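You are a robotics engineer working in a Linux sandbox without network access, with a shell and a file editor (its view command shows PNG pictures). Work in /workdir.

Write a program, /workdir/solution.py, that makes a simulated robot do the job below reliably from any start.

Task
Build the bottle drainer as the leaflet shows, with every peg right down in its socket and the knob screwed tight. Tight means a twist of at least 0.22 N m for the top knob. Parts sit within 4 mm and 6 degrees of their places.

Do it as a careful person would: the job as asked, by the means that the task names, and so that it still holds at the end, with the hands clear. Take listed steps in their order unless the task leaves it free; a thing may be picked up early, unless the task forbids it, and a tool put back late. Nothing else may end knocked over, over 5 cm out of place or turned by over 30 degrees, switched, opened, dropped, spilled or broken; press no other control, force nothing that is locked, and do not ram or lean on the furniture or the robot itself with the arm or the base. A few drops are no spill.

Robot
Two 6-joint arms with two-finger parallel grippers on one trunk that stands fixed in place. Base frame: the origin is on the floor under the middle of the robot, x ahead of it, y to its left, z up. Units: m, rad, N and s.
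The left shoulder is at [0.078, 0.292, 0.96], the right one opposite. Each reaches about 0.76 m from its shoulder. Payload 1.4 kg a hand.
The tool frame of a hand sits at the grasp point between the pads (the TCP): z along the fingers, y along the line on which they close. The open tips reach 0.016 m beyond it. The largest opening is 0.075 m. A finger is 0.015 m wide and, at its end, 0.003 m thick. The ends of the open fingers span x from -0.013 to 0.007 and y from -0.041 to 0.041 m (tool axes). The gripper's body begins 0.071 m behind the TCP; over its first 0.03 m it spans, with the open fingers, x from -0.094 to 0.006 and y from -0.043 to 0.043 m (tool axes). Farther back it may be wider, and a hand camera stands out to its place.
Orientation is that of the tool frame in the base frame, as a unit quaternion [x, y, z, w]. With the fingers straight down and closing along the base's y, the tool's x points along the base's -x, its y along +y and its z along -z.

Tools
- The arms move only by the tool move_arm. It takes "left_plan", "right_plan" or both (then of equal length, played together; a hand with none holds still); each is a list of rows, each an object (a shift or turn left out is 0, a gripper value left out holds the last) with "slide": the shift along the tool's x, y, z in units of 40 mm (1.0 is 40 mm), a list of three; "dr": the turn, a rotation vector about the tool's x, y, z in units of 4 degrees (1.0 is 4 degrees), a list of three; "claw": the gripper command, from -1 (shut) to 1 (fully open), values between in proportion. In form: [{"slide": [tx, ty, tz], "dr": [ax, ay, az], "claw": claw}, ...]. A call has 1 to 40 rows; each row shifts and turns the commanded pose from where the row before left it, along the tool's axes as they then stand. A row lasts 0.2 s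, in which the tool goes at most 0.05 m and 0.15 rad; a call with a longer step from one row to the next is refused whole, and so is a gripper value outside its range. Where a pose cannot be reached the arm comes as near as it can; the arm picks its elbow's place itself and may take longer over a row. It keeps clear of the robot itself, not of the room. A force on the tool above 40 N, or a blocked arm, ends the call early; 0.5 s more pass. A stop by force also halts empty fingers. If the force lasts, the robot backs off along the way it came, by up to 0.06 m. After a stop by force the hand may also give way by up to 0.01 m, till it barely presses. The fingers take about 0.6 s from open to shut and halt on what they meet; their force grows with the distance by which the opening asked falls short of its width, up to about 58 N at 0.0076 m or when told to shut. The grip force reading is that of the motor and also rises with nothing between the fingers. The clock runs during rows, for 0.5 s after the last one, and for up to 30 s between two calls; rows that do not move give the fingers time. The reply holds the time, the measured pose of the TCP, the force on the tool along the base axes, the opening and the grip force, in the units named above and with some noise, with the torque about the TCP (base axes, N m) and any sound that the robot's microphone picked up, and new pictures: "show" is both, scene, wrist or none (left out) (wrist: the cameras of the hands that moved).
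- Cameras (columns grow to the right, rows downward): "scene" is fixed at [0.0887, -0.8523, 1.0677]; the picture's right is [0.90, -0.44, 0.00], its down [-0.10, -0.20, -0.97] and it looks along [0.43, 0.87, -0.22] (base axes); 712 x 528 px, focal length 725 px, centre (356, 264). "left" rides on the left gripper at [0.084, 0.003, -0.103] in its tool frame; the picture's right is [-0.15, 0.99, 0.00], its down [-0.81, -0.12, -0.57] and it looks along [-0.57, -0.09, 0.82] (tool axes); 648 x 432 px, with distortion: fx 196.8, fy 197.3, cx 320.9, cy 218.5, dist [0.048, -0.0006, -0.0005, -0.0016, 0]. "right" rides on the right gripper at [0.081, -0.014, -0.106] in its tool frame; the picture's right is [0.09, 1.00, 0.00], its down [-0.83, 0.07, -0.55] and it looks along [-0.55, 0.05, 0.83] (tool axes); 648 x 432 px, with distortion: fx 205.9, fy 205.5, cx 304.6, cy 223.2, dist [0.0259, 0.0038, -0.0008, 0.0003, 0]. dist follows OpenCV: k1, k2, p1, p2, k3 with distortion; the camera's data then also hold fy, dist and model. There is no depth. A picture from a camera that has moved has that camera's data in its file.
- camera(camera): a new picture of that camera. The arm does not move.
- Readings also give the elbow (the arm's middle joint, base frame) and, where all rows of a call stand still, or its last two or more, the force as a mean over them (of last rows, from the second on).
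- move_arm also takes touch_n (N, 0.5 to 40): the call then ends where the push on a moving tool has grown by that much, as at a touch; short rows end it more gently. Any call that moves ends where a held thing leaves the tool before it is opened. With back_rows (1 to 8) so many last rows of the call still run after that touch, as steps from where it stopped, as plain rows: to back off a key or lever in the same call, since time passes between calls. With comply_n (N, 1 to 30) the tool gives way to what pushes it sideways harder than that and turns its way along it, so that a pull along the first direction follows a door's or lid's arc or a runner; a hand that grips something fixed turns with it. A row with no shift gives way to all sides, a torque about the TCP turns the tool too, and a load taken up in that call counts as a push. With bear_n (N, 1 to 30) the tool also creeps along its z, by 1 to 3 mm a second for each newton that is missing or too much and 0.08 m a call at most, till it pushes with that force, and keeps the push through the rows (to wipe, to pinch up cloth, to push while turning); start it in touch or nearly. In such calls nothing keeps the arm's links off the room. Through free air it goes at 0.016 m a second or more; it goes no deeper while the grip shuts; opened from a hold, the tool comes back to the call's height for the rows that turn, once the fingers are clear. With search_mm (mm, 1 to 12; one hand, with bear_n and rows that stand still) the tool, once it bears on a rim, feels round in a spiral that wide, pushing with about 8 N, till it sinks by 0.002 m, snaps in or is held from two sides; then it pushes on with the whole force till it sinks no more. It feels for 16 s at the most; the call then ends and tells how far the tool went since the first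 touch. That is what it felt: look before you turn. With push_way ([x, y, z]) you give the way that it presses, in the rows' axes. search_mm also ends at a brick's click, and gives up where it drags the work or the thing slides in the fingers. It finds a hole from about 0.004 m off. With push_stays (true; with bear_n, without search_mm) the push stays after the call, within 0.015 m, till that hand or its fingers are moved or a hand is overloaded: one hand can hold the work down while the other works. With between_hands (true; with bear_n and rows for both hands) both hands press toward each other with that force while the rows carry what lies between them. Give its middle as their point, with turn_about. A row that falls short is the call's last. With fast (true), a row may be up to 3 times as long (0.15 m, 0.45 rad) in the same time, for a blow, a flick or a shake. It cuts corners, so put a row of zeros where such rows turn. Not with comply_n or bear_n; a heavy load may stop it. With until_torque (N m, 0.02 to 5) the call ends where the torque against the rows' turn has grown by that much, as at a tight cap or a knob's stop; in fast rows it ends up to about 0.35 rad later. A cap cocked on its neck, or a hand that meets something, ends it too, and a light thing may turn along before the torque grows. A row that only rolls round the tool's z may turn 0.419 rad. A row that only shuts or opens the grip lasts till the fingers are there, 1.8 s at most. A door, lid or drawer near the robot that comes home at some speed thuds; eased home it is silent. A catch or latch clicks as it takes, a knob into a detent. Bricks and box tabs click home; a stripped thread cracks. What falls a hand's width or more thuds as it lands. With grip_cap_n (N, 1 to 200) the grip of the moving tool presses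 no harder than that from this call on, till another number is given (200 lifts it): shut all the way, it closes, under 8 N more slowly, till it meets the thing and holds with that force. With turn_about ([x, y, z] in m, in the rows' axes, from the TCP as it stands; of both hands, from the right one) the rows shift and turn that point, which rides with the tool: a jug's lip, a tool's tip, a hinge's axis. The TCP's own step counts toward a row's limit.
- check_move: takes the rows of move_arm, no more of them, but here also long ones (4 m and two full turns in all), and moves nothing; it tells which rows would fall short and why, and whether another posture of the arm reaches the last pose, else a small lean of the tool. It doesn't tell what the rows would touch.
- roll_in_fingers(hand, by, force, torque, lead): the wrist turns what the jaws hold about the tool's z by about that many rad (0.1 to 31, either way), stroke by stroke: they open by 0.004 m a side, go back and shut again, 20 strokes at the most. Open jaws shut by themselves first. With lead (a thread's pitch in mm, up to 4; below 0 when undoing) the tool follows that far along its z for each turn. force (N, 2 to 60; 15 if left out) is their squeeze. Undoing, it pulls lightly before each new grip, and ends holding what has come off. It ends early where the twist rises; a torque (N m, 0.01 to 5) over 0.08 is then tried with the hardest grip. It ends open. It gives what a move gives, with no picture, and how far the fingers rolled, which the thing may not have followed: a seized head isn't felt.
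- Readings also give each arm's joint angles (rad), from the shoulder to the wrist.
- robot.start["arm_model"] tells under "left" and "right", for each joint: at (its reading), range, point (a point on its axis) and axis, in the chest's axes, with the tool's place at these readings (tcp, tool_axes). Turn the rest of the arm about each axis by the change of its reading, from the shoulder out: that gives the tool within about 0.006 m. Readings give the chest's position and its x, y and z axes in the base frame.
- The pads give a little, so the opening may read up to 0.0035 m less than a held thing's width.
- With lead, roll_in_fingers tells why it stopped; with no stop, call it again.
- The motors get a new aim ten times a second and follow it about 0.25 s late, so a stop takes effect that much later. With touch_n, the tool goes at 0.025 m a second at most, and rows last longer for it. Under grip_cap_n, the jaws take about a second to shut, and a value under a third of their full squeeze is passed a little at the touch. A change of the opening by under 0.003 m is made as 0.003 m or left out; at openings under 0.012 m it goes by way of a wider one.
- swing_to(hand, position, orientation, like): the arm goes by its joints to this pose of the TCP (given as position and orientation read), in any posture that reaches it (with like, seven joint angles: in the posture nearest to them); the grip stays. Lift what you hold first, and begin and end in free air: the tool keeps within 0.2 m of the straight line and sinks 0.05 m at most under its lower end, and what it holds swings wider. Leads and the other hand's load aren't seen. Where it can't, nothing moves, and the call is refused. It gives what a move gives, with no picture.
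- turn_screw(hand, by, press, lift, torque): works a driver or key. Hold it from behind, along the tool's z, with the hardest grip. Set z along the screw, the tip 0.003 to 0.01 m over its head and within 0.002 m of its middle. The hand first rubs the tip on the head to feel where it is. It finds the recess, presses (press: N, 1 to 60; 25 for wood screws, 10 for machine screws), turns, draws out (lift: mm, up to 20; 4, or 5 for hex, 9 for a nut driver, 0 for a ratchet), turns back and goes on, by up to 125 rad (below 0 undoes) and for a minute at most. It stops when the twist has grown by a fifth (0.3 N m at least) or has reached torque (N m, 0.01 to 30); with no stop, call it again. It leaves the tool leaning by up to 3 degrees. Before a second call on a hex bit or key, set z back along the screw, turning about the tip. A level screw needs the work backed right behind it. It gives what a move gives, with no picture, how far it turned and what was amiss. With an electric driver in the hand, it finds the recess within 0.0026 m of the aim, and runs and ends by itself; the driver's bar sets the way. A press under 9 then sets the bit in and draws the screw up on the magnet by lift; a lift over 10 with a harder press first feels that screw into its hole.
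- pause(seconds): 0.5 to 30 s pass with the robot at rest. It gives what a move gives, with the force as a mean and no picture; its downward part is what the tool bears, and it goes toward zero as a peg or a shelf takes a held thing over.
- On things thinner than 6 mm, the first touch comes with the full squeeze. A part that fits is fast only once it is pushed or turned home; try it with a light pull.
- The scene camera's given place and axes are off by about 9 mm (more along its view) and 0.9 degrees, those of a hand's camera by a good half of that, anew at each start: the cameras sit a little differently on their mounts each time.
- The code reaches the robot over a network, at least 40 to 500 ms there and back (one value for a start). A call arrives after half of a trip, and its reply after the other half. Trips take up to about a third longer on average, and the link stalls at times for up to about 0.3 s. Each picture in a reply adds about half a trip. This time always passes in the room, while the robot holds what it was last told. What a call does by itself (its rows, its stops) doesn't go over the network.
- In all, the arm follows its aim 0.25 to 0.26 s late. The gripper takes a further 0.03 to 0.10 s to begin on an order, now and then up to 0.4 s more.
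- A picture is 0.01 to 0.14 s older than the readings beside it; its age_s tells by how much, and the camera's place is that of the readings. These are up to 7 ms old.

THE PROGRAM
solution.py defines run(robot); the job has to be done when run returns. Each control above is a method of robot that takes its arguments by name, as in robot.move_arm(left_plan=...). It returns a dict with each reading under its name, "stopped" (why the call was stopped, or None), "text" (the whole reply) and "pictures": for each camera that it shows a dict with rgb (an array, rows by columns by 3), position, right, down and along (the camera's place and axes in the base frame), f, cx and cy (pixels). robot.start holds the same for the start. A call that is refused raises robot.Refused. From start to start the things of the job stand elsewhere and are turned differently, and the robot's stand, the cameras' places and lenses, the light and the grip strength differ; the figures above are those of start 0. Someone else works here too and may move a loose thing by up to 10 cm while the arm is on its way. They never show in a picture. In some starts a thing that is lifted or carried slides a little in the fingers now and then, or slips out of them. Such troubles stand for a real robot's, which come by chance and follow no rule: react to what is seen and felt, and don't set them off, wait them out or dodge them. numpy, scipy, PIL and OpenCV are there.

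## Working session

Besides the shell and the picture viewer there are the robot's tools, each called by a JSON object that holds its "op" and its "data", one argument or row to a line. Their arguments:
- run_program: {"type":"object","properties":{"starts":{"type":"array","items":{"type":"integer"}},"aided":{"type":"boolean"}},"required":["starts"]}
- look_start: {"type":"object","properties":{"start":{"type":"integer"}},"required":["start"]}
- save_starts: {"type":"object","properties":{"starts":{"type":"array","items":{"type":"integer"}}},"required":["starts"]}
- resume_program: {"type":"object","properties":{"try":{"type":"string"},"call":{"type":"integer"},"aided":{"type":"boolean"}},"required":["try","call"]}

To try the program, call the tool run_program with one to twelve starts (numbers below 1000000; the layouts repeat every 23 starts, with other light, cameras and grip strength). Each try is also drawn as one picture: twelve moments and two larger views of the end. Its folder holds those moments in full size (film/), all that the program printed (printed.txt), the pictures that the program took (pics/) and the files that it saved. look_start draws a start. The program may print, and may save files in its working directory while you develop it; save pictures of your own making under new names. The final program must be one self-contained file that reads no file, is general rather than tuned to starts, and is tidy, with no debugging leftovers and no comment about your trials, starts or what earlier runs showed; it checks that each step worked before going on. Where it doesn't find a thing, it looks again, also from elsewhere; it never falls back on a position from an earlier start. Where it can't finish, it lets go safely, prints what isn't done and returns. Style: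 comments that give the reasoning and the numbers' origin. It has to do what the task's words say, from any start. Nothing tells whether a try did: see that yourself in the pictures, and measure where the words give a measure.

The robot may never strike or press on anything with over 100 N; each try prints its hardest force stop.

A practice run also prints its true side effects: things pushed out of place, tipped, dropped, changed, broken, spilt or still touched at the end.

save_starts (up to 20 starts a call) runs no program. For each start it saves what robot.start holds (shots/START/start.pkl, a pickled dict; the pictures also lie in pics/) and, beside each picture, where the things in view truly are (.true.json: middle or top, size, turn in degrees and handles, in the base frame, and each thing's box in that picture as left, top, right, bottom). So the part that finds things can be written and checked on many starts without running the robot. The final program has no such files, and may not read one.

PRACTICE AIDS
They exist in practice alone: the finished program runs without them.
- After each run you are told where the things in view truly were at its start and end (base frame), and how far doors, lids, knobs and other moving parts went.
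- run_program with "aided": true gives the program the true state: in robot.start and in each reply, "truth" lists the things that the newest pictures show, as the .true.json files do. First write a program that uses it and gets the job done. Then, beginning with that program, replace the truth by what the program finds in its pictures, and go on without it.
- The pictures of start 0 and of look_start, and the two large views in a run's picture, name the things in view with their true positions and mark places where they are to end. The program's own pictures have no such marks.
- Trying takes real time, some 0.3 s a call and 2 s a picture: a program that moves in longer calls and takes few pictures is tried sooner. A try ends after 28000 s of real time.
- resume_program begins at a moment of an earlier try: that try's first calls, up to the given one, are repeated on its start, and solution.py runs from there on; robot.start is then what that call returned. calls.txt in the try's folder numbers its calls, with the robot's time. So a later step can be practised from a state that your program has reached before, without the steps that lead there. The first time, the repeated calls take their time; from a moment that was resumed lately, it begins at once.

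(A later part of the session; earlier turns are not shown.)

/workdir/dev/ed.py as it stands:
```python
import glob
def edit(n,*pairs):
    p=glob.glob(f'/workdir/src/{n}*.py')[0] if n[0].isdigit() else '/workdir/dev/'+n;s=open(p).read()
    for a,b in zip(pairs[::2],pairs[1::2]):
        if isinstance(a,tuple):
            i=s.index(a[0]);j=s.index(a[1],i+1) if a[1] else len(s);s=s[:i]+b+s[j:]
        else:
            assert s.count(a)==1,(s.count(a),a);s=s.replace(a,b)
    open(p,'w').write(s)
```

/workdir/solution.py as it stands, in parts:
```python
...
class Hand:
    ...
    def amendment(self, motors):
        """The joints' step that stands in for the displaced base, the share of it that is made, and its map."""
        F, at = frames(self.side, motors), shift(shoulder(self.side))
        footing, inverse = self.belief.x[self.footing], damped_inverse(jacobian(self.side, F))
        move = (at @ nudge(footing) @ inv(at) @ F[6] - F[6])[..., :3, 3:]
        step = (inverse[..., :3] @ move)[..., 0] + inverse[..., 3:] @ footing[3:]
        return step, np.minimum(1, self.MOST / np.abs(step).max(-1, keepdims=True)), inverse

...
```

```bash
cd /workdir && cat src/85_handle.py
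```

```text
# ---------------------------------------------------------------- taking and fitting parts

WAYS = np.arange(30, 390, 15) * DEG     # the ways round a part; every fourth has the pads on a hexagon's flats

# How each part is taken: the height of the grasp point, its width there, its weight in N, and the
# least, best and greatest pitch of the hand against its axis. A pitched hand lets the post pass
# the gripper's body and gives the camera a view from the side.
Grip = collections.namedtuple('Grip', 'height width weight pitches')
GRIPS = {'peg': Grip(99 * MM, 13 * MM, 0.15, (10, 20, 70)),
         'spacer': Grip(45 * MM, 32 * MM, 0.3, (30, 45, 65)),
         'knob': Grip(24 * MM, 35 * MM, 0.3, (15, 35, 70)),
         'dish': Grip(178 * MM, 16 * MM, 0.0, (25, 40, 70)),
         **{name: Grip(48 * MM, 28 * MM, 1.8, (30, 50, 65)) for name in MOUTHS}}
SLACK = 15 * MM         # how much wider than a part the fingers open
ABOVE = 45 * MM         # from this far above its grasp the hand comes straight down
ASIDE = mm(0, 0, 0, -2, 2)      # by try: later ones probe along the line of sight, where pictures tell least
LIFTS = np.array([shift(z * EZ) for z in (0, ABOVE / 2, ABOVE)])


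class Seat:
    """Where a part belongs: its pose on the parent, and how far above that it first meets the parent."""

    def __init__(self, name, parent, local, entry):
        self.name, self.parent, self.local, self.entry = name, parent, local, entry
        self.period = 4 if name in MOUTHS else 1        # of the ways round, every so many fit
        self.sweep = 5 if name == 'knob' and entry else 0       # and by so many it is then turned in
        self.rest = entry * (name == 'knob')            # how proud it still is when it is let go
        self.part, self.checked, self.repairs = None, False, 0

    @property
    def allowed(self):
        """How proud its part may look.

        4 mm are allowed, and the pictures tell it to about 1 mm. A peg is easily pushed once more,
        so it is judged strictly at first.
        """
        return self.rest + mm(1.8, 2.8, 3.6)[min(2, self.repairs + (self.name != 'peg'))]

    def pose(self, level):
        """The part's pose at this height above where it first meets the parent."""
        return rigid(self.parent.pose() @ self.local @ shift(self.entry * EZ)) @ shift(level * EZ)

    @property
    def depth(self):
        return self.entry * norm(self.parent.pose()[:3, 0])

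    def offset(self, thing):
        """Where a part's foot is, seen from where it first meets the parent."""
        return apply(inv(self.pose(0)), thing.pose()[:3, 3])

    def way(self, thing):
        return heading(inv(self.pose(0)) @ thing.pose())

    def hand(self, thing, level, way=None):
        """The pose of the hand that has its part at this level, turned this way round or as it is."""
        return self.pose(level) @ turn((self.way(thing) if way is None else way) * EZ) @ inv(thing.in_parent())

    def put(self, thing, way, proud):
        """Takes a part to be in this seat. A peg can lean in a rack's wide hole, or while it isn't deep."""
        self.part, self.checked = thing, False
        thing.put(self.parent, self.local @ pose(rot(way * EZ), proud * EZ), np.zeros(6))
        lean = 3 if self.parent.name == 'rack' else 0.7 + 0.15 * proud / MM * (thing.name == 'peg')
        sigma = spread(0.3, 4 if self.entry else 0.15, lean, 2.5 * (thing.name in MOUTHS))
        thing.belief.loosen(thing.at, adjoint(pose(self.local[:3, :3])) * sigma)

    def receive(self, thing):
        way = self.way(thing)
        self.put(thing, way - wrap(way, 60 * DEG), self.rest)

    @property
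    def proud(self):
        """How far its part is from being right down."""
        return self.offset(self.part)[2] + self.depth

    def push(self, force):
        T = self.pose(0)
        return wrench(-force * T[:3, 2], T[:3, 3])

    def costs(self, space, grips):
        """For each grip (the hand's pose on the part), turned in 24 steps, how hard it is to fit the part."""
        levels = np.array([self.pose(z) for z in (0, 30 * MM, -min(self.depth, 42 * MM))])
        cost = space.cost(levels @ hinge(2, WAYS - WAYS[0])[:, None] @ grips[:, None, None])
        return np.max([np.roll(cost, k, 1) for k in range(self.sweep + 1)], axis=0)


Option = collections.namedtuple('Option', 'cost arm thing grip seat')


class Fitter(Crew):
    """Takes parts and fits them to their seats."""

    def __init__(self, robot):
        super().__init__(robot)
        self.tries = 0      # how often the held part has been offered to a seat
        self.over = None    # the seat that it last left or was brought to

    def opening(self, name):
        return GRIPS[name].width * self.table.scale + SLACK

    def grips(self, thing):
        """The hand's poses on a part, by kind and by way round, and what speaks against each."""
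        height, width, _, (least, best, most) = GRIPS[thing.name]
        if thing.lying:
            # The fingers' corners, 15 mm beyond the TCP and 7 mm beside it, stay 3 mm above the ground.
            pitch, deep = np.r_[-70:-20:10, 40:120:10][:, None], width / 2 * self.table.scale - 3 * MM
            short = 15 * MM - (deep - 7 * MM * np.abs(np.cos(pitch * DEG))) / np.abs(np.sin(pitch * DEG))
            against = 2.0 * (pitch < 0)     # the camera would see the part end on
        else:
            # Holding a broad part with only the fingers' ends gains some reach. So does each degree
            # of pitch, 2 mm, till at 55 to 60 degrees the camera comes down to the table by a low part.
            pitches = [*range(least, most + 1, 5), *((53, 54, 56, 57, 58) if height < 30 * MM else ())]
            pitch, short = np.array(list(itertools.product(
                pitches, mm(0, 9, 14, 16) if width > 20 * MM else (0,)))).T[..., None]
            against = ((pitch - best) / 30) ** 2 + (short / (10 * MM)) ** 4
        poses = shift(height * self.table.scale * EZ) @ slant(WAYS, pitch * DEG)
        poses[..., 3] -= short[..., None] * poses[..., 2]
        askew = {'dish': (0, np.inf, np.inf, np.inf), **dict.fromkeys(MOUTHS, (0, 0.7, np.inf, 0.7))}
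        return poses, against + np.resize(askew.get(thing.name, 0), len(WAYS))

    def taking(self, arm, thing, ignore=()):
        """How hard each grip is to reach on a thing where it is."""
        grips, against = self.grips(thing)
        space = Space(self.scene, arm, self.opening(thing.name), [thing, *ignore], alone=True)
        return against + space.cost(LIFTS @ rigid(thing.pose()) @ grips[:, :, None])

    def options(self, things, seats, ignore=()):
        """For each seat, the easiest way to bring one of these things to it."""
        grips, best = self.grips(things[0])[0], {}
        for arm in self.arms:
            taking = np.array([self.taking(arm, thing, ignore) for thing in things])
            space = Space(self.scene, arm, self.opening(things[0].name), [*things, *ignore], alone=True)
            for seat in seats if np.isfinite(taking.min()) else ():
                fitting = seat.costs(space, grips[:, 0]).reshape(len(grips), -1, seat.period).min(1)
                cost = taking + np.tile(fitting, len(WAYS) // seat.period) + 0.3 * self.parked(arm)
                k, i, j = np.unravel_index(cost.argmin(), cost.shape)
                if seat not in best or cost.min() < best[seat].cost:
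                    best[seat] = Option(cost.min(), arm, things[k], grips[i, j], seat)
        return [best.get(seat, Option(np.inf, None, None, None, seat)) for seat in seats]

    def grasp(self, arm, thing, grip, way_in=EZ):
        """Comes down on a thing, guided by the hand's camera, and shuts the fingers on it."""
        def hand_at(lift):
            return shift(lift * way_in) @ rigid(thing.pose()) @ grip

        self.park(self.other(arm))
        self.go(arm, arm.hand.solve(hand_at(ABOVE)), self.opening(thing.name))
        self.confirm(arm, thing, hand_at)
        arm.way_out = arm.hand.pose()
        arm.slide(hand_at(0), free=True)
        self.close_in(arm, thing, hand_at)

    def confirm(self, arm, thing, hand_at):
        """Checks by a new picture that a thing is still where its grasp was planned."""
        planned = hand_at(0)
        view = self.look(arm)
        if thing.lying:
            self.scene.refit(view, thing)
        there = self.scene.located(thing) and self.scene.shows(view, thing, 0.45 if thing.lying else 0.3) is not False
        moved = norm((hand_at(0) - planned)[:3, 3]) > 10 * MM or norm(rotvec(hand_at(0) @ inv(planned))) > 0.2
        if not there and not moved and (thing.lying or thing.parent in self.scene.racks and not thing.parent.lost):
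            thing.fall()
        if moved or not there:
            raise Trouble(f'the {thing.name} is not where it was')

    def close_in(self, arm, thing, hand_at):
        """Shuts the fingers once a picture shows them to stand right."""
        for tries_left in range(4, -1, -1):
            self.confirm(arm, thing, hand_at)
            log(1, '   at grasp', ((inv(hand_at(0)) @ arm.hand.pose())[:3, 3] * 1e3).round(1))
            off = norm((hand_at(0) - arm.hand.pose())[:3, 3])
            # Friction leaves the hand some millimetres off; by far more only if something is in its way.
            if not (tries_left and 3.5 * MM < off < 20 * MM):
                break
            arm.slide(hand_at(12 * MM), free=True)
            arm.slide(hand_at(0), free=True)
        if off <= 3.5 * MM:
            if thing.lying:     # down to the ground, to have as much as can be between the pads
                arm.slide(hand_at(-4 * MM), 2 * MM)
            arm.jaws(0)
            log(1, '   shut', arm.hand.gap, round(GRIPS[thing.name].width * self.table.scale, 4))
        if not self.holds(arm, thing):
            if thing.lying:
                thing.fall()
            raise Trouble(f'the fingers did not get hold of the {thing.name}')

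    def holds(self, arm, thing):
        # The pads give by up to 3.5 mm, and a hub is 4 mm wider over its corners.
        return abs(arm.hand.gap - GRIPS[thing.name].width * self.table.scale) < 5 * MM

    def take(self, arm, thing, grip, way_in=EZ):
        """Grasps a part, which from then on rides on the hand."""
        self.grasp(arm, thing, grip, way_in)
        root = self.scene.root(thing)
        self.tries, self.over = int(thing.lying), Seat(thing.name, thing.parent, thing.in_parent(), 0)
        thing.pass_to(arm.hand)
        # Shutting fingers bring a part to their middle and set its axis along their pads.
        T, point = thing.local, GRIPS[thing.name].height * self.table.scale * EZ
        R = swing(T[:3, 2], T[:3, 2] * [1, 0, 1]) @ T[:3, :3]
        if thing.name in MOUTHS:
            R = R @ rot(wrap(np.arctan2(R[1, 1], R[1, 0]), 60 * DEG) * EZ)
        thing.local = pose(R, apply(T, point) * [1, 0, 1] - R @ point)
        self.doubt(thing, GRIPPED)
        if root is not thing:
            self.scene.disturb(root, 2)
        arm.bear(GRIPS[thing.name].weight * self.table.scale ** 3)

    def lift(self, arm, thing, height=ABOVE):
        arm.way_out = shift(height * EZ) @ arm.hand.pose()
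        self.back_off(arm)
        self.watch(arm, thing)

    def doubt(self, thing, sigma):
        """Allows for a held part having moved between the pads; a hub can also roll from flats to corners."""
        thing.loosen(sigma, pivot=np.zeros(3))
        if thing.name in MOUTHS:
            self.scene.belief.loosen(thing.at, 5 * sigma[3] * np.r_[0, 0, 0, thing.in_parent()[:3, 2]][:, None])

    def watch(self, arm, thing, over=None):
        """Looks how a part sits in the fingers, and at whatever else is in view."""
        if not self.holds(arm, thing):
            raise Trouble(f'the {thing.name} slipped out of the fingers')
        self.doubt(thing, 0.3 * GRIPPED * [1, 1, 1, 1, 2.5 if thing.name == 'peg' and self.tries < 2 else 1, 1])
        view, was = arm.view(), thing.in_parent()
        if over in (self.scene.green, self.scene.red) and self.tries < 2:
            self.scene.find_tip(view, thing)
        before = self.scene.belief.save()
        self.look(arm, view)
        if thing.name in MOUTHS or self.tries < 2:
            self.scene.second_try(view, before, [thing], lambda: self.doubt(thing, SLID))
        # Only a hub has edges enough for one camera to tell how it has slid.
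        now = thing.in_parent()
        along = (inv(now) - inv(was))[2, 3]
        slid = thing.name not in MOUTHS and (abs(along) > 2.5 * MM or angle(now[:3, 2], was[:3, 2]) > 4 * DEG)
        if self.tries < 2 and (slid or self.scene.shows(view, thing, 0.3) is False):
            thing.put(arm.hand, was, GRIPPED, pivot=np.zeros(3))
            self.tries = 1
            raise Trouble(f'the {thing.name} may have slid in the fingers')

    def cross_check(self, arm, thing):
        """Shows a held part to the other hand's camera, midway between the arms.

        Its own hand's camera lies in the plane in which it slides and pivots, and so hardly sees how.
        """
        other, was = self.other(arm), thing.in_parent()
        x, z, pitch = np.array(list(itertools.product((0.3, 0.36, 0.42), (0.92, 1.0, 1.08, 1.16), (20, 35, 50)))).T
        poses = slant(arm.side * 50 * DEG, pitch * DEG)
        poses[:, :3, 3] = np.c_[x, 0 * x, z]
        self.park(other)
        cost = Space(self.scene, arm).cost(poses[:, None], 29 * MM) + 3 * z
        self.go(arm, arm.hand.solve(poses[cost.argmin()]))
        self.go(other, Space(self.scene, other).viewpoint(other.camera, thing.middle, 0.22, 25 * DEG))

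        def pivoted(angle_):
            thing.put(arm.hand, turn(angle_ * EY) @ was, np.zeros(6))
            self.doubt(thing, SLID)

        self.doubt(thing, SLID)
        fit = self.scene.likeliest(self.look(other), thing, np.arange(-30, 31, 10) * DEG, pivoted, 15)
        log(1, '   crossed', round(fit.score, 2), round(fit.seen.sum()), ((thing.in_parent() @ inv(was))[:3, 3] * 1e3).round(1), (rotvec(thing.in_parent() @ inv(was)) / DEG).round(1))
        if fit.score < enough(thing):
            thing.put(arm.hand, was, GRIPPED, pivot=np.zeros(3))
        self.look(arm)

    def enter(self, arm, thing, seat):
        """Brings a held part over its seat, lines it up by eye and leads it in.

        The arm comes to rest a millimetre or two off, by chance. So the part goes down in small steps:
        the first ones teach the arm its lag, and each of the last is another chance at a light force.
        """
        def hand_at(level, twist=0.0):
            return seat.hand(thing, level, way + twist) @ shift(aside)

        def sinks(level, twist=0.0):
            arm.slide(hand_at(level, twist), 2.5 * MM)
            log(1, '   in', (seat.offset(thing) * 1e3).round(1), (rotvec(inv(seat.pose(0) @ turn(way * EZ)) @ rigid(thing.pose())) / DEG).round(1), arm.force)
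            return seat.offset(thing)[2] < level + 4.5 * MM and norm(seat.offset(thing)[:2]) < 6 * MM

        space = Space(self.scene, arm, self.opening(thing.name), [thing], alone=True)
        cost = seat.costs(space, inv(thing.in_parent())[None])[0, ::seat.period]
        way, aside = WAYS[cost.argmin() * seat.period] - WAYS[0], ASIDE[self.tries % len(ASIDE)] * EX
        self.over = seat
        self.park(self.other(arm))
        self.go(arm, arm.hand.solve(hand_at(30 * MM)))
        self.watch(arm, thing)
        log(1, '   at 30', (seat.offset(thing) * 1e3).round(1))
        if seat.entry and not self.scene.located(seat.parent) or norm(seat.offset(thing) - 30 * MM * EZ) > 20 * MM:
            raise Trouble(f'the {seat.parent.name} is not where it was')
        arm.way_out = hand_at(30 * MM)
        arm.slide(hand_at(10 * MM), 4 * MM, free=True)
        self.watch(arm, thing, seat.parent)
        log(1, '   at 10', (seat.offset(thing) * 1e3).round(1))
        for level in mm(7, 4.5, 2.5, 1.5, 1):
            arm.slide(hand_at(level), 2.5 * MM, free=level > 2 * MM)
            log(1, '   near', (seat.offset(thing) * 1e3).round(1))
            if level < 3 * MM and norm(seat.offset(thing)[:2]) < 1.3 * MM + norm(aside):
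                break
        if seat.entry > 10 * MM:
            self.scene.disturb(seat.parent, 1)
            if not [sinks(level) for level in mm(-2.5, -4, -5.5, -8)][-1]:
                raise Trouble(f'the {thing.name} did not go in')
        if thing.name in MOUTHS and seat.entry:
            taper = (HEX_TOP - POST) * self.table.scale
            for twist in (0, 0, 4, -4, 8, -8, 13, -13, 19, -19):
                if sinks(taper - 10 * MM, twist * DEG):
                    return
                sinks(taper + 10 * MM)
                self.watch(arm, thing)
            raise Trouble(f'the {thing.name} does not pass onto the hexagon')

    def press_home(self, arm, thing, seat):
        """Pushes a peg in, harder and harder, till it is down."""
        # Aiming 3 mm ahead adds up to 8 N; from about 30 N on the peg slides between the pads.
        force, way = 4, seat.way(thing)
        while force < 26:
            before = seat.offset(thing)[2]
            arm.slide(seat.hand(thing, before - 3 * MM, way), MM, wrenches=seat.push(force))
            *aside, level = seat.offset(thing)
            log(1, '   push', force, (seat.offset(thing) * 1e3).round(1), round(seat.depth * 1e3, 1), (arm.force @ seat.pose(0)[:3, :3]).round(1))
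            if np.hypot(*aside) > 12 * MM or force < 15 and level < -seat.depth - 8 * MM:
                raise Trouble('the peg has missed its socket')
            # Under a hard push, the arm's give makes the peg seem up to 4 mm deeper than it is.
            if force >= 10 and before - MM < level < -seat.depth or force >= 19 and level < -seat.depth - 4 * MM:
                return
            force += 3 * (level > before - 5 * MM)

    def lower(self, arm, thing, seat):
        """Leads a part down the post as far as the open hand has room."""
        poses = np.array([seat.hand(thing, -z) for z in np.linspace(min(30 * MM, seat.depth), seat.depth, 50)])
        q, space = arm.hand.solve(poses), Space(self.scene, arm, self.opening(thing.name), [thing])
        barred = (arm.hand.leeway(q) < 0.03) | ~(space.clearance(np.nan_to_num(q)) > 4 * MM)
        arm.slide(poses[max(0, np.argmax(np.r_[barred, True]) - 1)])
        log(1, '   lowered', (seat.offset(thing) * 1e3).round(1), round(seat.depth * 1e3, 1), arm.force)

    def release(self, arm, thing, seat):
        """Lets a part go in its seat, looks how it has settled, and draws the hand off it."""
        arm.way_out = shift(max(ABOVE, -20 * MM - seat.offset(thing)[2]) * seat.pose(0)[:3, 2]) @ arm.hand.pose()
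        arm.bear(0)
        seat.receive(thing)
        arm.jaws(self.opening(thing.name))
        self.scene.disturb(thing, 1.5)
        view = self.look(arm)
        compare(self)
        seat.checked = not seat.entry or self.gauge(view, seat) < seat.allowed
        self.back_off(arm)

    def gauge(self, view, seat):
        """How far a view shows a part to be from right down; inf if it isn't there, NaN if the view can't tell."""
        thing, before = seat.part, self.scene.save()
        way = seat.way(thing)
        # A peg's sides fit at any depth, and only its end tells, so each depth is tried.
        for deepest in sorted({SOCKET, max(SOCKET, seat.entry)}):
            fit = self.scene.likeliest(view, thing, np.arange(0, deepest, 5 * MM), lambda z: seat.put(thing, way, z), 8)
            doubt = np.sqrt(np.trace(self.scene.belief.P[thing.at, thing.at][:3, :3]))
            log(1, '   proud', round(seat.proud * 1e3, 1), round(fit.score, 2), round(fit.seen.sum()), round(doubt * 1e3, 1))
            if fit.score > (0.47 if thing.name == 'peg' else 0.33) and doubt < 1.5 * MM:
                return seat.proud
        self.scene.restore(before)
        # Where there is no such part, chance gives up to a quarter of its edges.
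        return np.inf if fit.seen.sum() > 15 and fit.score < 0.3 else np.nan
```

```bash
cd /workdir && cat src/88_turn.py; cat dev/x12.py; cat dev/build.py
```

```text
# ---------------------------------------------------------------- turning the knob and the dish
# The hand can't point straight down at the post's height, so it can't turn the knob by its wrist
# alone: the whole hand swings round the post instead.

STROKE = 120 * DEG      # about the most that an arm can swing round the post
STILL = np.zeros(3)
TIGHT = 0.22            # N m, as the task asks
FEIGNED = 0.14          # N m: the most that the joints' friction adds to the reading of the twist
SWAY = 20 * MM          # how far the dish is slid to and fro while it is turned
NEAREST = 0.46          # with its middle no nearer than this x, the dish is clear of the table's edge


class Turner(Fitter):
    """Screws the knob, and turns or shifts the whole drainer to bring a seat within easy reach."""

    def arc(self, T, spin, move=STILL, steps=None):
        """The poses of something that goes round the post by spin while the post shifts by move."""
        k = np.linspace(0, 1, steps or 2 + int(abs(spin) / 0.11 + norm(move) / 0.005))
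        foot = shift(self.dish.pose()[:3, 3])
        about = foot @ hinge(2, k * spin) @ inv(foot)
        about[:, :3, 3] += k[:, None] * move
        return about @ T[..., None, :, :]

    def plan_swing(self, handle, spin, move=STILL):
        """The arm and the grip on the handle that suit a swing best, and the share of it that they manage."""
        grips, plans = self.grips(handle)[0], []
        for arm in self.arms:
            taking = self.taking(arm, handle) + 0.3 * self.parked(arm)
            space = Space(self.scene, arm, self.opening(handle.name), self.scene.group(self.dish), alone=True)
            for share in (1, 0.75, 0.5, 0.3):
                poses = self.arc(rigid(handle.pose()) @ grips, share * spin, share * move, 5)
                cost = taking + space.cost(np.concatenate([LIFTS[-1] @ poses[:, :, -1:], poses], axis=2))
                plans.append((cost.min() - 4 * np.log(share), arm, grips.reshape(-1, 4, 4)[cost.argmin()], share))
        cost, arm, grip, share = min(plans, key=lambda plan: plan[0])
        log(1, '   swing plan', handle.name, round(spin / DEG), move, arm.name, round(cost, 1), share, round(np.arccos(-grip[2, 2]) / DEG))
        if np.isinf(cost):
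            raise Trouble(f"no hand can swing the {handle.name}")
        return arm, grip, share

    def let_go(self, arm, handle, spins):
        """Opens the fingers after a swing, and finds by which of these angles, if any, the dish has turned."""
        arm.jaws(self.opening(handle.name))
        view = arm.view()
        yaw = heading(self.dish.in_parent())  # dev
        self.scene.disturb(handle, 6)
        if len(spins):
            self.scene.find_spin(view, spins)
        self.look(arm, view)
        log(1, '   turned', round(wrap(heading(self.dish.in_parent()) - yaw, 2 * np.pi) / DEG), self.dish.pose()[:2, 3])
        compare(self)

    def swing(self, arm, spin, wrenches):
        """Swings a hand that grips the knob round the post."""
        try:
            arm.follow(self.arc(arm.hand.pose(), spin)[1:], wrenches=wrenches)
        finally:
            arm.way_out = LIFTS[-1] @ arm.hand.pose()
        log(1, '   swung', arm.force, arm.torque, arm.hand.gap)

    def dragged(self, arm, start):
        """How far a hand that grips the drainer has shifted the post since it had this pose."""
        post = np.r_[self.dish.pose()[:2, 3], start[2, 3]]
        return (apply(arm.hand.pose() @ inv(start), post) - post) * [1, 1, 0]

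    def pinch(self, hub):
        """Turns a hub straight, by shutting the fingers on the place where one of its pegs or sockets belongs."""
        def hand_at(grip, back):
            return rigid(hub.pose()) @ turn(-askew(hub) * EZ) @ grip @ shift(-back * EZ)

        # The fingers' ends take a peg near its top, or a socket by its rim, and start clear of either.
        height, opening = (mm(71, 45) if len(self.scene.group(hub)) > 1 else mm(-3, 37)) * self.table.scale
        grips = np.concatenate([rigid(zoom(self.table.scale) @ T) @ shift(height * EZ)
                                @ slant(np.pi, np.arange(0, 60, 10) * DEG) for T in MOUTHS[hub.name]])
        poses = np.stack([hand_at(grips, back) for back in mm(10, 25, 40)], axis=1)
        costs = np.array([Space(self.scene, arm, opening, alone=True).cost(poses, -MM) for arm in self.arms])
        k, best = np.unravel_index(costs.argmin(), costs.shape)
        log(1, '   pinch', k, best, costs.round(1).reshape(2, 6, -1).min(-1).tolist())
        if np.isinf(costs.min()):
            raise NoWay(f'no hand can turn the {hub.name}')
        arm, grip = self.arms[k], grips[best]
        self.park(self.other(arm))
        self.go(arm, arm.hand.solve(hand_at(grip, 40 * MM)), opening)
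        arm.way_out = arm.hand.pose()
        for back in mm(24, 15, 10):
            self.confirm(arm, hub, functools.partial(hand_at, grip))
            arm.slide(hand_at(grip, back), 2.5 * MM, free=True)
            log(1, '   at pinch', ((inv(hand_at(grip, back)) @ arm.hand.pose())[:3, 3] * 1e3).round(1))
        arm.jaws(0)
        log(1, '   shut', arm.hand.gap)
        arm.jaws(opening)
        self.scene.disturb(hub, 1)
        self.back_off(arm)
        self.look(arm)

    def centre(self, hub):
        """Brings a hub to the middle of its play on the hexagon: 7 degrees either way, where 6 are allowed."""
        self.seek([self.dish])
        for allowed in (2.5, 2.5, 3, 4):    # the pictures tell it to about a degree
            log(1, '   askew', hub.name, round(askew(hub) / DEG, 1))
            compare(self)
            if abs(askew(hub)) < allowed * DEG:
                return
            with contextlib.suppress(NoWay):
                self.pinch(hub)
        print(f'The {hub.name} stays turned by about {askew(hub) / DEG:.0f} degrees.')

    def start_knob(self, arm, knob, seat):
        """Presses the knob on the stud and turns it; then tries with a light pull whether it has caught."""
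        arm.slide(seat.hand(knob, -MM), MM, wrenches=seat.push(3))
        log(1, '   on stud', (seat.offset(knob) * 1e3).round(1), arm.force)
        self.swing(arm, -seat.sweep * 15 * DEG, seat.push(4))
        level = seat.offset(knob)[2]
        arm.slide(shift(8 * MM * EZ) @ arm.hand.pose(), 2 * MM, wrenches=seat.push(-4))     # well above the friction
        log(1, '   pulled', round((seat.offset(knob)[2] - level) * 1e3, 1), arm.force)
        if seat.offset(knob)[2] > level + 4 * MM:
            raise Trouble('the knob has not caught the thread')

    def tighten(self, seat):
        """Screws the knob down stroke by stroke, till it is so tight that the dish turns along."""
        def hand_at(lift):
            return shift(knob.pose()[:3, 3] + lift * EZ) @ grip

        knob, red = seat.part, self.scene.red
        for hub in (self.scene.green, red):
            self.centre(hub)
        allowed = max(2 * DEG, abs(askew(red))) + 1.5 * DEG
        arm, grip, share = self.plan_swing(knob, -STROKE)
        spin, twists = -share * STROKE, [0]
        self.grasp(arm, knob, grip)
        # Each stroke begins on the same side, however the dish turns.
        grip = pose(rigid(knob.pose())[:3, :3]) @ grip
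        while True:
            start = arm.hand.pose()
            self.swing(arm, spin, seat.push(2))
            twists.append(arm.torque[2])
            firm = twists[-1] > TIGHT
            knob.loosen(spread(0.1, 1, 0, 0))
            if firm:
                self.dish.local = shift(self.dragged(arm, start)) @ self.dish.local
            self.let_go(arm, knob, np.linspace(0, spin, 13 * firm))
            log(1, '   knob', len(twists) - 1, round(seat.proud * 1e3, 1), twists[-1])
            # The nearer the readings are to the mark, the more strokes in a row have to pass it.
            if any(min(twists[-n:]) > TIGHT + (3 - n) * FEIGNED for n in (1, 2, 3)):
                break
            if max(twists) < TIGHT and abs(askew(red)) > allowed:
                raise Trouble('the red hub has turned under the knob')
            # The thread takes it down by 1.25 mm a turn, through the 8 mm of the stud.
            if len(twists) * -spin > 10 * 2 * np.pi:
                raise Trouble('the knob does not get tight')
            arm.follow(self.arc(hand_at(0), spin)[-2::-1], free=True)
            arm.way_out = LIFTS[-1] @ arm.hand.pose()
            self.close_in(arm, knob, hand_at)
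        self.back_off(arm)
        if seat.proud > 3.5 * MM:
            raise Trouble('the knob is stuck above the red hub')

    def shove(self, handle, spin, move):
        """Turns the drainer clockwise, which keeps the knob tight, and shifts it.

        The heavy dish takes 0.75 N m to turn, and at 0.5 N m the post's hexagon pries the fingers
        open. While it slides it turns much more easily, so it is walked round, to and fro.
        """
        arm, grip, share = self.plan_swing(handle, spin, move)
        spin, move = share * spin, share * move
        sway = max(SWAY * Shape.ring(12), key=lambda m: self.room(m + move / 2) - 0.1 * m[0]) * (spin != 0)
        self.grasp(arm, handle, grip)
        stations = list(self.arc(arm.hand.pose(), spin, move, 2 + int(abs(spin) / (11 * DEG) + norm(move) / 0.02))[1:])
        lift, drag, gap = 0 if handle.name in MOUTHS else 7, 9, arm.hand.gap
        for step in range(2 * len(stations) + 4):
            start, target = arm.hand.pose(), shift(sway * (step % 2 == 0)) @ stations[0]
            way = unit((target - start)[:3, 3] * [1, 1, 0])
            arm.slide(target, 5 * MM, wrenches=wrench(drag * way + lift * EZ, target[:3, 3], 0.4 * np.sign(spin) * EZ))
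            turned = turn(rotvec(arm.hand.pose() @ inv(start)) * EZ)
            self.dish.local = shift(self.dragged(arm, start)) @ self.dish.local @ turned
            arm.way_out = LIFTS[-1] @ arm.hand.pose()
            # The arm gives by 3 mm for each newton of friction that wasn't allowed for.
            short = (target - arm.hand.pose())[:3, 3] @ way
            drag = np.clip(drag + 0.6 * short / (3 * MM), 3, 20)
            log(1, '   walk', len(stations), round(short * 1e3, 1), round(drag, 1), ((arm.hand.pose() - target)[:3, 3] * 1e3).round(1), arm.force, arm.torque[2], round((arm.hand.gap - gap) * 1e3, 1))
            if arm.hand.gap < gap + 0.9 * MM and short < 6 * MM:
                if len(stations) == 1 and (step % 2 or not spin):
                    break
                stations = stations[1:] or stations
        self.let_go(arm, handle, np.arange(0, DEG - spin, 10 * DEG))    # it may have slipped by any part of the way
        self.back_off(arm)

    def room(self, move):
        """The gap, up to 12 mm, that the dish would have to the things around it after a shift."""
        solids = merge(t.shape.placed(t.pose()) for t in self.scene.known() if not t.rides_on(self.dish))
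        rim = np.c_[RIM * Shape.ring(48) + 0.022 * EZ, np.full(48, 3 * MM)]
        return gaps(carry(shift(move) @ self.dish.pose(), rim), solids, 12 * MM).min()

    def free_moves(self):
        """The shifts of the dish, toward the robot or aside, for which there is room."""
        x, least = self.dish.pose()[0, 3], min(8 * MM, self.room(STILL))
        for way in Shape.ring(16)[4:13]:
            for move in way * np.arange(0.02, 0.15, 0.02)[:, None]:
                if x + move[0] < min(NEAREST, x - MM) or self.room(move) < least:
                    break
                yield move

    def better_place(self, things, seats, cost):
        """A turn (for pegs) or shift of the drainer after which the next part is much easier to fit, or None."""
        if things[0].name == 'peg':
            changes = [(-spin, STILL) for spin in np.arange(30, 360, 30) * DEG]
        else:
            changes = [(0.0, move) for move in self.free_moves()]
        here, merit = self.dish.local, []
        for spin, move in changes:
            self.dish.local = shift(move) @ here @ turn(spin * EZ)
            costs = np.array([option.cost for option in self.options(things, seats)])
            merit.append(np.exp(-costs - 0.2 * abs(spin) - 12 * norm(move)).sum() * (costs.min() < cost - 1))
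        self.dish.local = here
        log(1, '   better place', np.round(merit, 2))
        return changes[np.argmax(merit)] if any(merit) else None
def run(robot):
    c=loads(STATE,Spy(robot));S=c.scene
    hub=S.green
    c.persist('peg',lambda:c.fill(c.sockets[hub],6));c.persist('insp',lambda:c.inspect(hub));c.persist('peg',lambda:c.fill(c.sockets[hub],6))
    c.persist('clear',c.clear_away)
# build.py final | build.py dev [experiment.py] [state.bin]
import sys,glob,re,base64
src=''.join(open(f).read().rstrip('\n')+'\n\n\n' for f in sorted(glob.glob('/workdir/src/[0-9]*.py'))).rstrip('\n')+'\n'
if sys.argv[1]=='final':
    src=''.join(l for l in src.splitlines(True) if not re.match(r'\s*(log|trace|keep|compare)\(',l) and not l.rstrip().endswith('# dev'))
else:
    src+='\n\n'+open('/workdir/dev/dbg.py').read()
    if len(sys.argv)>3: src+='\nSTATE=base64.b64decode(%r)\n'%base64.b64encode(open(sys.argv[3],'rb').read())
    if len(sys.argv)>2: src+='\n\n'+open(sys.argv[2]).read()
compile(src,'solution.py','exec')
open('/workdir/solution.py','w').write(src)
print(len(src.splitlines()),'lines')
```

```bash
cd /workdir && cat src/90_main.py
```

```text
# ---------------------------------------------------------------- the job

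class Job(Turner):
    """Works through the leaflet's steps; each step goes on from whatever state a mishap has left."""

    def __init__(self, robot):
        super().__init__(robot)
        scene = self.scene
        self.stack = {part: Seat(part.name, self.dish, shift((BOSS + k * STACK) * EZ), POST - BOSS - k * STACK)
                      for k, part in enumerate([scene.green, scene.spacer, scene.red, scene.knob])}
        self.sockets = {hub: [Seat('peg', hub, T @ shift(-SOCKET * EZ), SOCKET) for T in MOUTHS[hub.name]]
                        for hub in (scene.green, scene.red)}
        self.holes = [Seat('peg', rack, T, RACK_TOP - T[2, 3]) for rack in scene.racks for T in RACK_HOLES]
        self.spots = []     # places on the table from which parts were taken
        self.home = None    # where the dish is meant to stand

    def steps(self):
        """What is to be done, in the leaflet's order: each step's name and its action."""
        def part(thing):
            return [(f'fit the {thing.name}', lambda: self.fill([self.stack[thing]], 1))]

        def pegs(hub):
            return [(f'fit peg {n} in the {hub.name}', functools.partial(self.fill, self.sockets[hub], n))
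                    for n in range(1, 7)] + [
                (f'look over the {hub.name}', lambda: self.inspect(hub)),
                (f'get every peg of the {hub.name} right down', lambda: self.fill(self.sockets[hub], 6))]

        scene = self.scene
        return [('raise the hands', self.wake), ('look over the table', self.survey), ('find the post', self.find_key),
                *part(scene.green), *pegs(scene.green),
                ('set the green hub straight', lambda: self.centre(scene.green)),
                *part(scene.spacer), *part(scene.red), *part(scene.knob),
                ('screw the knob tight', lambda: self.tighten(self.stack[scene.knob])), *pegs(scene.red)]

    def held(self):
        return next(((arm, t) for arm in self.arms for t in self.scene.things if t.parent is arm.hand), None)

    def loose(self, name):
        fitted = [seat.part for seat in itertools.chain(self.stack.values(), *self.sockets.values())]
        return [t for t in self.scene.things if t.name == name and t not in fitted]

    def in_the_way(self, pegs):
        """Those of the pegs that keep the hands from a part that comes later."""
        for part, seat in reversed(self.stack.items()):
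            if part.parent is self.table:
                now, free = (self.options([part], [seat], [self.dish, *gone])[0] for gone in ([], pegs))
                log(1, '   way', part.name, round(now.cost, 1), round(free.cost, 1))
                if now.cost > free.cost + 2:
                    space = Space(self.scene, free.arm, self.opening(part.name))
                    balls = space.spheres(free.arm.hand.solve(LIFTS @ rigid(part.pose()) @ free.grip))
                    return [p for p in pegs if gaps(balls, p.shape.placed(p.pose()), 0.03).min() < 12 * MM]
        return []

    def plan(self, things, seats, easy=1.6):
        """The best way to bring one of the things to a seat; to make it easy, the drainer is turned or shifted."""
        for moves_left in range(4, -1, -1):
            options = self.options(things, seats)
            best = min(options, key=lambda option: option.cost)
            log(1, '   costs', [round(o.cost, 1) for o in options], best.arm and (best.arm.name, round(np.arctan2(-best.grip[2, 0], -best.grip[2, 2]) / DEG)))
            change = moves_left and best.cost > easy and self.better_place(things, seats, best.cost)
            if not change:
                return best
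            spin, move = change
            here = self.dish.pose()[:3, 3]
            if self.home is None or move.any() or norm(self.home - here) > 0.025:
                self.home = here + move
            handle = next(t for t in (self.scene.knob, self.scene.red, self.dish) if t.rides_on(self.dish))
            self.shove(handle, max(spin, -STROKE), (self.home - here) * [1, 1, 0])

    def track_down(self, peg, seats):
        """Looks for a fallen peg near where it fell; it may have dropped into a hole or a socket."""
        place = peg.fell_at
        near = [s for s in self.holes + seats if norm((s.pose(0)[:3, 3] - place)[:2]) < 0.08 and self.vacant(s, peg)]
        with contextlib.suppress(NoWay):
            if near:        # from a new side each time, since a peg behind a hole may seem to stand in it
                view = self.look_at(self.nearest(place)[0], place, 0.25, 30 * DEG, DICE.uniform(-40, 40) * DEG)
                fit = self.scene.likeliest(view, peg, near, lambda seat: peg.put(seat.parent, seat.local, IN_RACK), 6)
                log(1, '   in a hole?', round(fit.score, 2), round(fit.seen.sum()))
                if fit.score < 0.65 or fit.seen.sum() < 20:
                    peg.parent = None
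        with contextlib.suppress(Trouble):
            self.seek([peg], views=4)
        for seat in self.holes + seats if peg.parent else ():
            T = inv(seat.pose(0)) @ peg.pose()
            if angle(T[:3, 2], EZ) < 15 * DEG and norm(apply(inv(seat.pose(0)), peg.middle)[:2]) < 12 * MM:
                seat.put(peg, 0, 0)
                raise Trouble(f'the peg has dropped into the {seat.parent.name}')

    def choices(self, seats):
        """The parts that may go into these seats, in groups: the most urgent first."""
        def cost(thing):
            return min(option.cost for option in self.options([thing], seats))

        things = [t for t in self.loose(seats[0].name) if self.scene.located(t)]
        for thing in things:
            if thing.lying:
                before = cost(thing)
                thing.flip()
                if cost(thing) > before:
                    thing.flip()
                yield [thing]
        upright = [t for t in things if not t.lying]
        if seats[0].name == 'peg':
            yield self.in_the_way(upright)
        yield upright

    def fetch(self, seats):
        """Finds, takes and lifts a part for one of these seats."""
        name = seats[0].name
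        self.seek([self.dish])
        for peg in self.scene.pegs:
            if not peg.parent and name == 'peg':
                self.track_down(peg, seats)
        self.seek(self.loose(name))
        for things in filter(None, self.choices(seats)):
            cost, arm, thing, grip, _ = self.plan(things, seats)
            if np.isfinite(cost):
                if thing.parent is self.table and not thing.lying:
                    self.spots.append(thing.in_parent())
                self.take(arm, thing, grip)
                return self.lift(arm, thing)
        for thing in self.loose(name):
            if thing.lying:     # something else may have been taken for it
                thing.fall()
            thing.lost = thing.parent is self.table     # it is looked at anew before the next try
        raise Trouble(f'no hand can bring the {name} to its seat')

    def easiest(self, arm, thing, seats):
        """Of these seats, the one to which a part is brought most easily as it is held; None if to none."""
        space = Space(self.scene, arm, self.opening(thing.name), [thing], alone=True)
        costs = [seat.costs(space, inv(thing.in_parent())[None])[0, ::seat.period].min() for seat in seats]
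        return seats[np.argmin(costs)] if np.isfinite(costs).any() else None

    def set_down(self):
        """Puts a held part back where a part has stood; a peg into a rack or, failing that, on top of one."""
        if not self.held():
            return
        arm, thing = self.held()
        self.tries += 1
        seats = [Seat(thing.name, self.table, T, 0) for T in self.spots]
        if thing.name == 'peg':
            seats += [Seat('peg', rack, shift((0, y, RACK_TOP)), 0) for rack in self.scene.racks for y in mm(-22, 22)]
            seats = self.holes if self.tries < len(ASIDE) + 4 else seats
        seat = self.easiest(arm, thing, [seat for seat in seats if self.vacant(seat, thing)])
        if not seat:
            raise Trouble(f'there is no place to put the {thing.name} down')
        self.enter(arm, thing, seat)
        self.lower(arm, thing, seat)
        self.release(arm, thing, seat)

    def vacant(self, seat, thing):
        solids = merge(t.shape.placed(t.pose()) for t in self.scene.known() if t not in (thing, seat.parent))
        return gaps(carry(seat.pose(0), thing.shape.balls), solids, 0.01).min() > 5 * MM

    def fill(self, seats, count):
        """Fits parts till so many of these seats are filled, and checks that each is right down."""
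        while True:
            if not self.held():
                for seat in seats:
                    self.settle(seat)
            free = [seat for seat in seats if not seat.part]
            if len(seats) - len(free) >= count:
                return
            if not self.held():
                self.fetch(free)
            arm, thing = self.held()
            if self.tries and thing.name not in MOUTHS:
                self.cross_check(arm, thing)
            self.tries += 1
            self.seek([self.dish])
            seat = self.easiest(arm, thing, free)
            if not seat or self.tries >= len(ASIDE):
                self.set_down()
                raise Trouble(f"the {thing.name} couldn't be fitted as it sat in the fingers")
            self.enter(arm, thing, seat)
            {'peg': self.press_home, 'knob': self.start_knob}.get(thing.name, self.lower)(arm, thing, seat)
            self.release(arm, thing, seat)

    def settle(self, seat):
        """Looks till one view shows a part right down or three show that it isn't; then takes hold of it again."""
        thing, heights = seat.part, []
        if not thing or seat.checked:
            return
        point = apply(thing.pose(), GRIPS[thing.name].height * EZ)
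        for aside, arm in itertools.product((0, 40, -40), self.nearest(point)):
            with contextlib.suppress(NoWay):
                height = self.gauge(self.look_at(arm, point, 0.18, 35 * DEG, aside * DEG), seat)
                heights += [] if np.isnan(height) else [height]
            if len(heights) == 3 or min(heights, default=1) < seat.allowed:
                break
        # Where the pictures can't tell, it counts that the part was felt to go in.
        seat.checked = len(heights) < 3 or min(heights) < seat.allowed
        if seat.checked:
            return
        if np.isinf(np.median(heights)):
            seat.part = None
            thing.fall()
            raise Trouble(f'the {thing.name} is not in its seat')
        seat.repairs += 1
        option = self.plan([thing], [seat], easy=4)
        if np.isinf(option.cost):
            raise Trouble(f'the {thing.name} is not right down, and no hand can get at it')
        self.take(option.arm, thing, option.grip, unit(thing.pose()[:3, 2]))
        seat.part, self.over = None, seat
        if thing.name == 'peg':     # pulling it out would lift a loose hub, so it is set straight and pushed again
            self.press_home(option.arm, thing, seat)
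            self.release(option.arm, thing, seat)
        else:
            self.lift(option.arm, thing, 20 * MM - seat.offset(thing)[2])
        raise Trouble(f'the {thing.name} was not right down')

    def inspect(self, hub):
        """Gauges all of a hub's pegs once more. One camera alone sees some of them end on, or not at all."""
        point, seats = apply(hub.pose(), 0.07 * EZ), self.sockets[hub]
        for arm in self.nearest(point):
            with contextlib.suppress(NoWay):
                view = seats and self.look_at(arm, point, 0.22, 35 * DEG)
                for seat in seats:
                    seat.checked = self.gauge(view, seat) < seat.allowed
            seats = [seat for seat in seats if not seat.checked]

    def recover(self):
        """Frees the hands after a mishap; a part that is still held stays held."""
        for arm in self.arms:
            thing = next((t for t in self.scene.things if t.parent is arm.hand), None)
            if thing and not self.holds(arm, thing):
                # Over a seat it may have dropped into it; the next looks will tell.
                (self.over.receive if norm(self.over.offset(thing)[:2]) < 8 * MM else Thing.fall)(thing)
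                thing = None
                arm.bear(0)
            if not thing and arm.opening == 0:
                arm.jaws(min(OPEN, arm.hand.gap + SLACK))
            self.back_off(arm)

    def persist(self, what, step, attempts=12):
        """Tries a step till it works."""
        for _ in range(attempts):
            try:
                keep(self, '%03d' % DBG['calls'])
                self.recover()
                step()
                log(1, 'done', what, DBG['t'])
                return True
            except (Trouble, ValueError, IndexError) as why:    # the latter two: a fit or a plan without a solution
                print(f'Trying to {what}: {why}.')
                log(1, 'TROUBLE', what, why, 'P', DBG['n'], 'c', DBG['calls'], '<'.join(f.name for f in traceback.extract_tb(why.__traceback__)[::-1]))
        return False

    def clear_away(self):
        for arm in self.arms:
            self.park(arm)


def run(robot):
    """Builds the drainer; where a step fails for good, puts down what is held and tells what is left."""
    robot = Spy(robot)  # dev
    job = Job(robot)
    steps = job.steps()
    while steps and job.persist(*steps[0]):
        steps.pop(0)
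    job.persist('put down what is held', job.set_down)
    job.persist('clear the hands away', job.clear_away)
    print('Not done: ' + '; '.join(what for what, _ in steps) if steps else 'The drainer is built.')
```

```bash
cd /workdir/dev && python - <<'E'
from ed import edit
edit('55','''        step, share, _ = self.amendment(self.motors)
        unsure =''','''        step = self.amendment(self.motors)[0]
        unsure =''')
E
cd /workdir && python dev/build.py final && python dev/lint.py; awk 'length>120' solution.py | wc -l; cp solution.py dev/final_v3.py; python dev/build.py dev; cat dev/dbg.py | head -120; ls runs | tail -15
```

```text
2620 lines
unused def run
undefined []
0
2749 lines
# development only: printing and overlays
import pickle, time, sys, traceback, zlib, base64
np.set_printoptions(suppress=True, linewidth=200, precision=3)
DBG = dict(shots=0, level=0, n=0, calls=0, t=0, truth=[], file=None, save=True, states=True)
def log(level, *a):
    if DBG['file']: print(*a, file=DBG['file'], flush=True)
    if level <= DBG['level']: print(*a)
def overlay(scene, view, k=1.5, text=''):
    im = cv2.resize((255*(view.rgb/255.)**.8).astype(np.uint8), None, fx=k, fy=k, interpolation=cv2.INTER_CUBIC)
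    if scene.known():
        o = Outline(view, scene.known(), scene.hiders(view))
        if len(o.px):
            tr = Fit.match(*view.edges_near(o.px, o.normal, o.dark, 2), np.zeros(len(o.px)), .9)[1]
            keep = np.diff(np.r_[0, np.cumsum(o.weight)//1]) > 0
            for p, t in zip(o.px[keep], tr[keep]):
                q = ((p+.5)*k-.5)*8
                cv2.circle(im, (int(q[0]), int(q[1])), 5, (0, 255, 255) if t > .35 else (255, 0, 255), -1, cv2.LINE_AA, 3)
    im = np.ascontiguousarray(im[::-1, ::-1])
    cv2.putText(im, str(text), (5, 25), 0, 0.7, (255, 255, 0), 2)
    return im
class Pick(pickle.Pickler):
    def persistent_id(s, o):
        if isinstance(o, Spy): return 'robot'
        if isinstance(o, Shape):
            for k, v in [*SHAPES.items(), ('keyed', KEYED_DISH)]:
                if v is o: return 'shape:' + k
        if isinstance(o, type) and o.__module__ == Shape.__module__: return 'class:' + o.__name__
def dumps(o):
    import io; f = io.BytesIO(); Pick(f, 2).dump(o); return zlib.compress(f.getvalue(), 1)
def loads(b, robot=None):
    import io
    class Un(pickle.Unpickler):
        def persistent_load(s, i):
            if i == 'robot': return robot
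            k, n = i.split(':')
            return globals()[n] if k == 'class' else {**SHAPES, 'keyed': KEYED_DISH}[n]
    return Un(io.BytesIO(zlib.decompress(b))).load()
def trace(crew, arm, view, T0):
    S = crew.scene; DBG['n'] += 1; E = inv(T0) @ arm.hand.pose()
    who = '<'.join(f.name for f in traceback.extract_stack()[-2:-6:-1] if f.name not in ('look', 'run', '<module>', '_run_code'))
    rep = ' '.join('%s%s %.2f/%d' % (t.name[:3], '!' * t.lost, S.support(view, t), S.tally(view, t)[1]) for t in S.things if t in view.report and (t.name != 'peg' or t.parent not in S.racks))
    log(1, 'P%d c%d t%.0f' % (DBG['n'], DBG['calls'], DBG['t']), arm.name, who, (E[:3, 3]*1e3).round(1), rep, 'z %.4f s %.3f' % (S.table.height, S.table.scale))
    for t in S.things:
        if t.parent is arm.hand: log(1, '   in hand', (t.in_parent()[:3, 3]*1e3).round(1), t.in_parent()[:3, 2], 'x', (S.belief.x[t.at]*1e3).round(1), 'gap', arm.hand.gap)
    if DBG['save']:
        with open('views.pkl', 'ab') as f: pickle.dump(dict(n=DBG['n'], shot=view.shot, arm=arm.name, state=[(a.hand.motors, a.hand.drive, a.hand.gap) for a in crew.arms], T=view.camera.pose(), who=who), f)
        cv2.imwrite('o%03d.jpg' % DBG['n'], overlay(S, view, 1.5, '%d %s %s' % (DBG['n'], arm.name[0], who))[..., ::-1], [1, 85])
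def keep(crew, name):
    if DBG['states']: open('s_%s_c%d.bin' % (name, DBG['calls']), 'wb').write(dumps(crew))
_view_init = View.__init__
def _init(s, picture, camera):
    _view_init(s, picture, camera); s.shot = DBG['shots']
View.__init__ = _init
class Spy:
    def __init__(s, robot):
        s.r = robot; s.start = robot.start; s.Refused = robot.Refused; DBG['file'] = open('dbg.txt', 'w'); DBG['truth'] = robot.start.get('truth', [])
        with open('calls.pkl', 'wb') as f: pickle.dump(('start', {**s.start, 'pictures': {c: {k: v for k, v in p.items() if k != 'rgb'} for c, p in (s.start.get('pictures') or {}).items()}}), f)
    def __getattr__(s, n):
        def call(**kw):
            DBG['calls'] += 1
            r = getattr(s.r, n)(**kw); DBG['t'] = r.get('time', DBG['t'])
            if n != 'camera': DBG['last'] = r
            else: DBG['shots'] += 1
            with open('calls.pkl', 'ab') as f: pickle.dump((n, {**r, 'pictures': {c: {k: v for k, v in p.items() if k != 'rgb'} for c, p in (r.get('pictures') or {}).items()}}), f)
            if r.get('truth'): DBG['truth'] = r['truth']
            odd = [l for l in r['text'].split('\n') if l and not l.startswith(('time', 'left', 'right', 'chest', 'stops so far'))]
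            if odd and n != 'camera': log(1, '   >>', n, DBG['calls'], odd)
            return r
        return call
NAMES = {'drip dish': 'dish', 'wooden spacer': 'spacer', 'top knob': 'knob', 'drainer peg': 'peg', 'peg block': 'rack'}
def compare(crew, level=1):
    out = []
    for t in DBG['truth']:
        n = NAMES.get(t['name'], t['name']); c = [x for x in crew.scene.known() if x.name == n]
        if not c: continue
        mid = lambda x: apply(x.pose(), EZ * {'peg': .0575, 'dish': .1015, 'knob': .017, 'rack': .014}.get(n, .0275))
        x = min(c, key=lambda x: norm(mid(x) - t['centre']))
        if n == 'peg' and x.parent in crew.scene.racks and norm(mid(x) - t['centre']) < .012: continue
        out.append('%s %s' % (n[:3], ((mid(x) - t['centre']) * 1e3).round(1)) + (' %.1f' % wrap(np.arctan2(*x.pose()[1::-1, 0]) / DEG - t.get('yaw', 0), 60) if n in ('dish', *MOUTHS) else ''))
    log(level, '   vs truth', '; '.join(out))
037_start67
037_start71
038_start47
039_start104
039_start121
039_start122
039_start123
039_start124
039_start125
039_start126
039_start127
039_start128
039_start129
039_start130
039_start47
```

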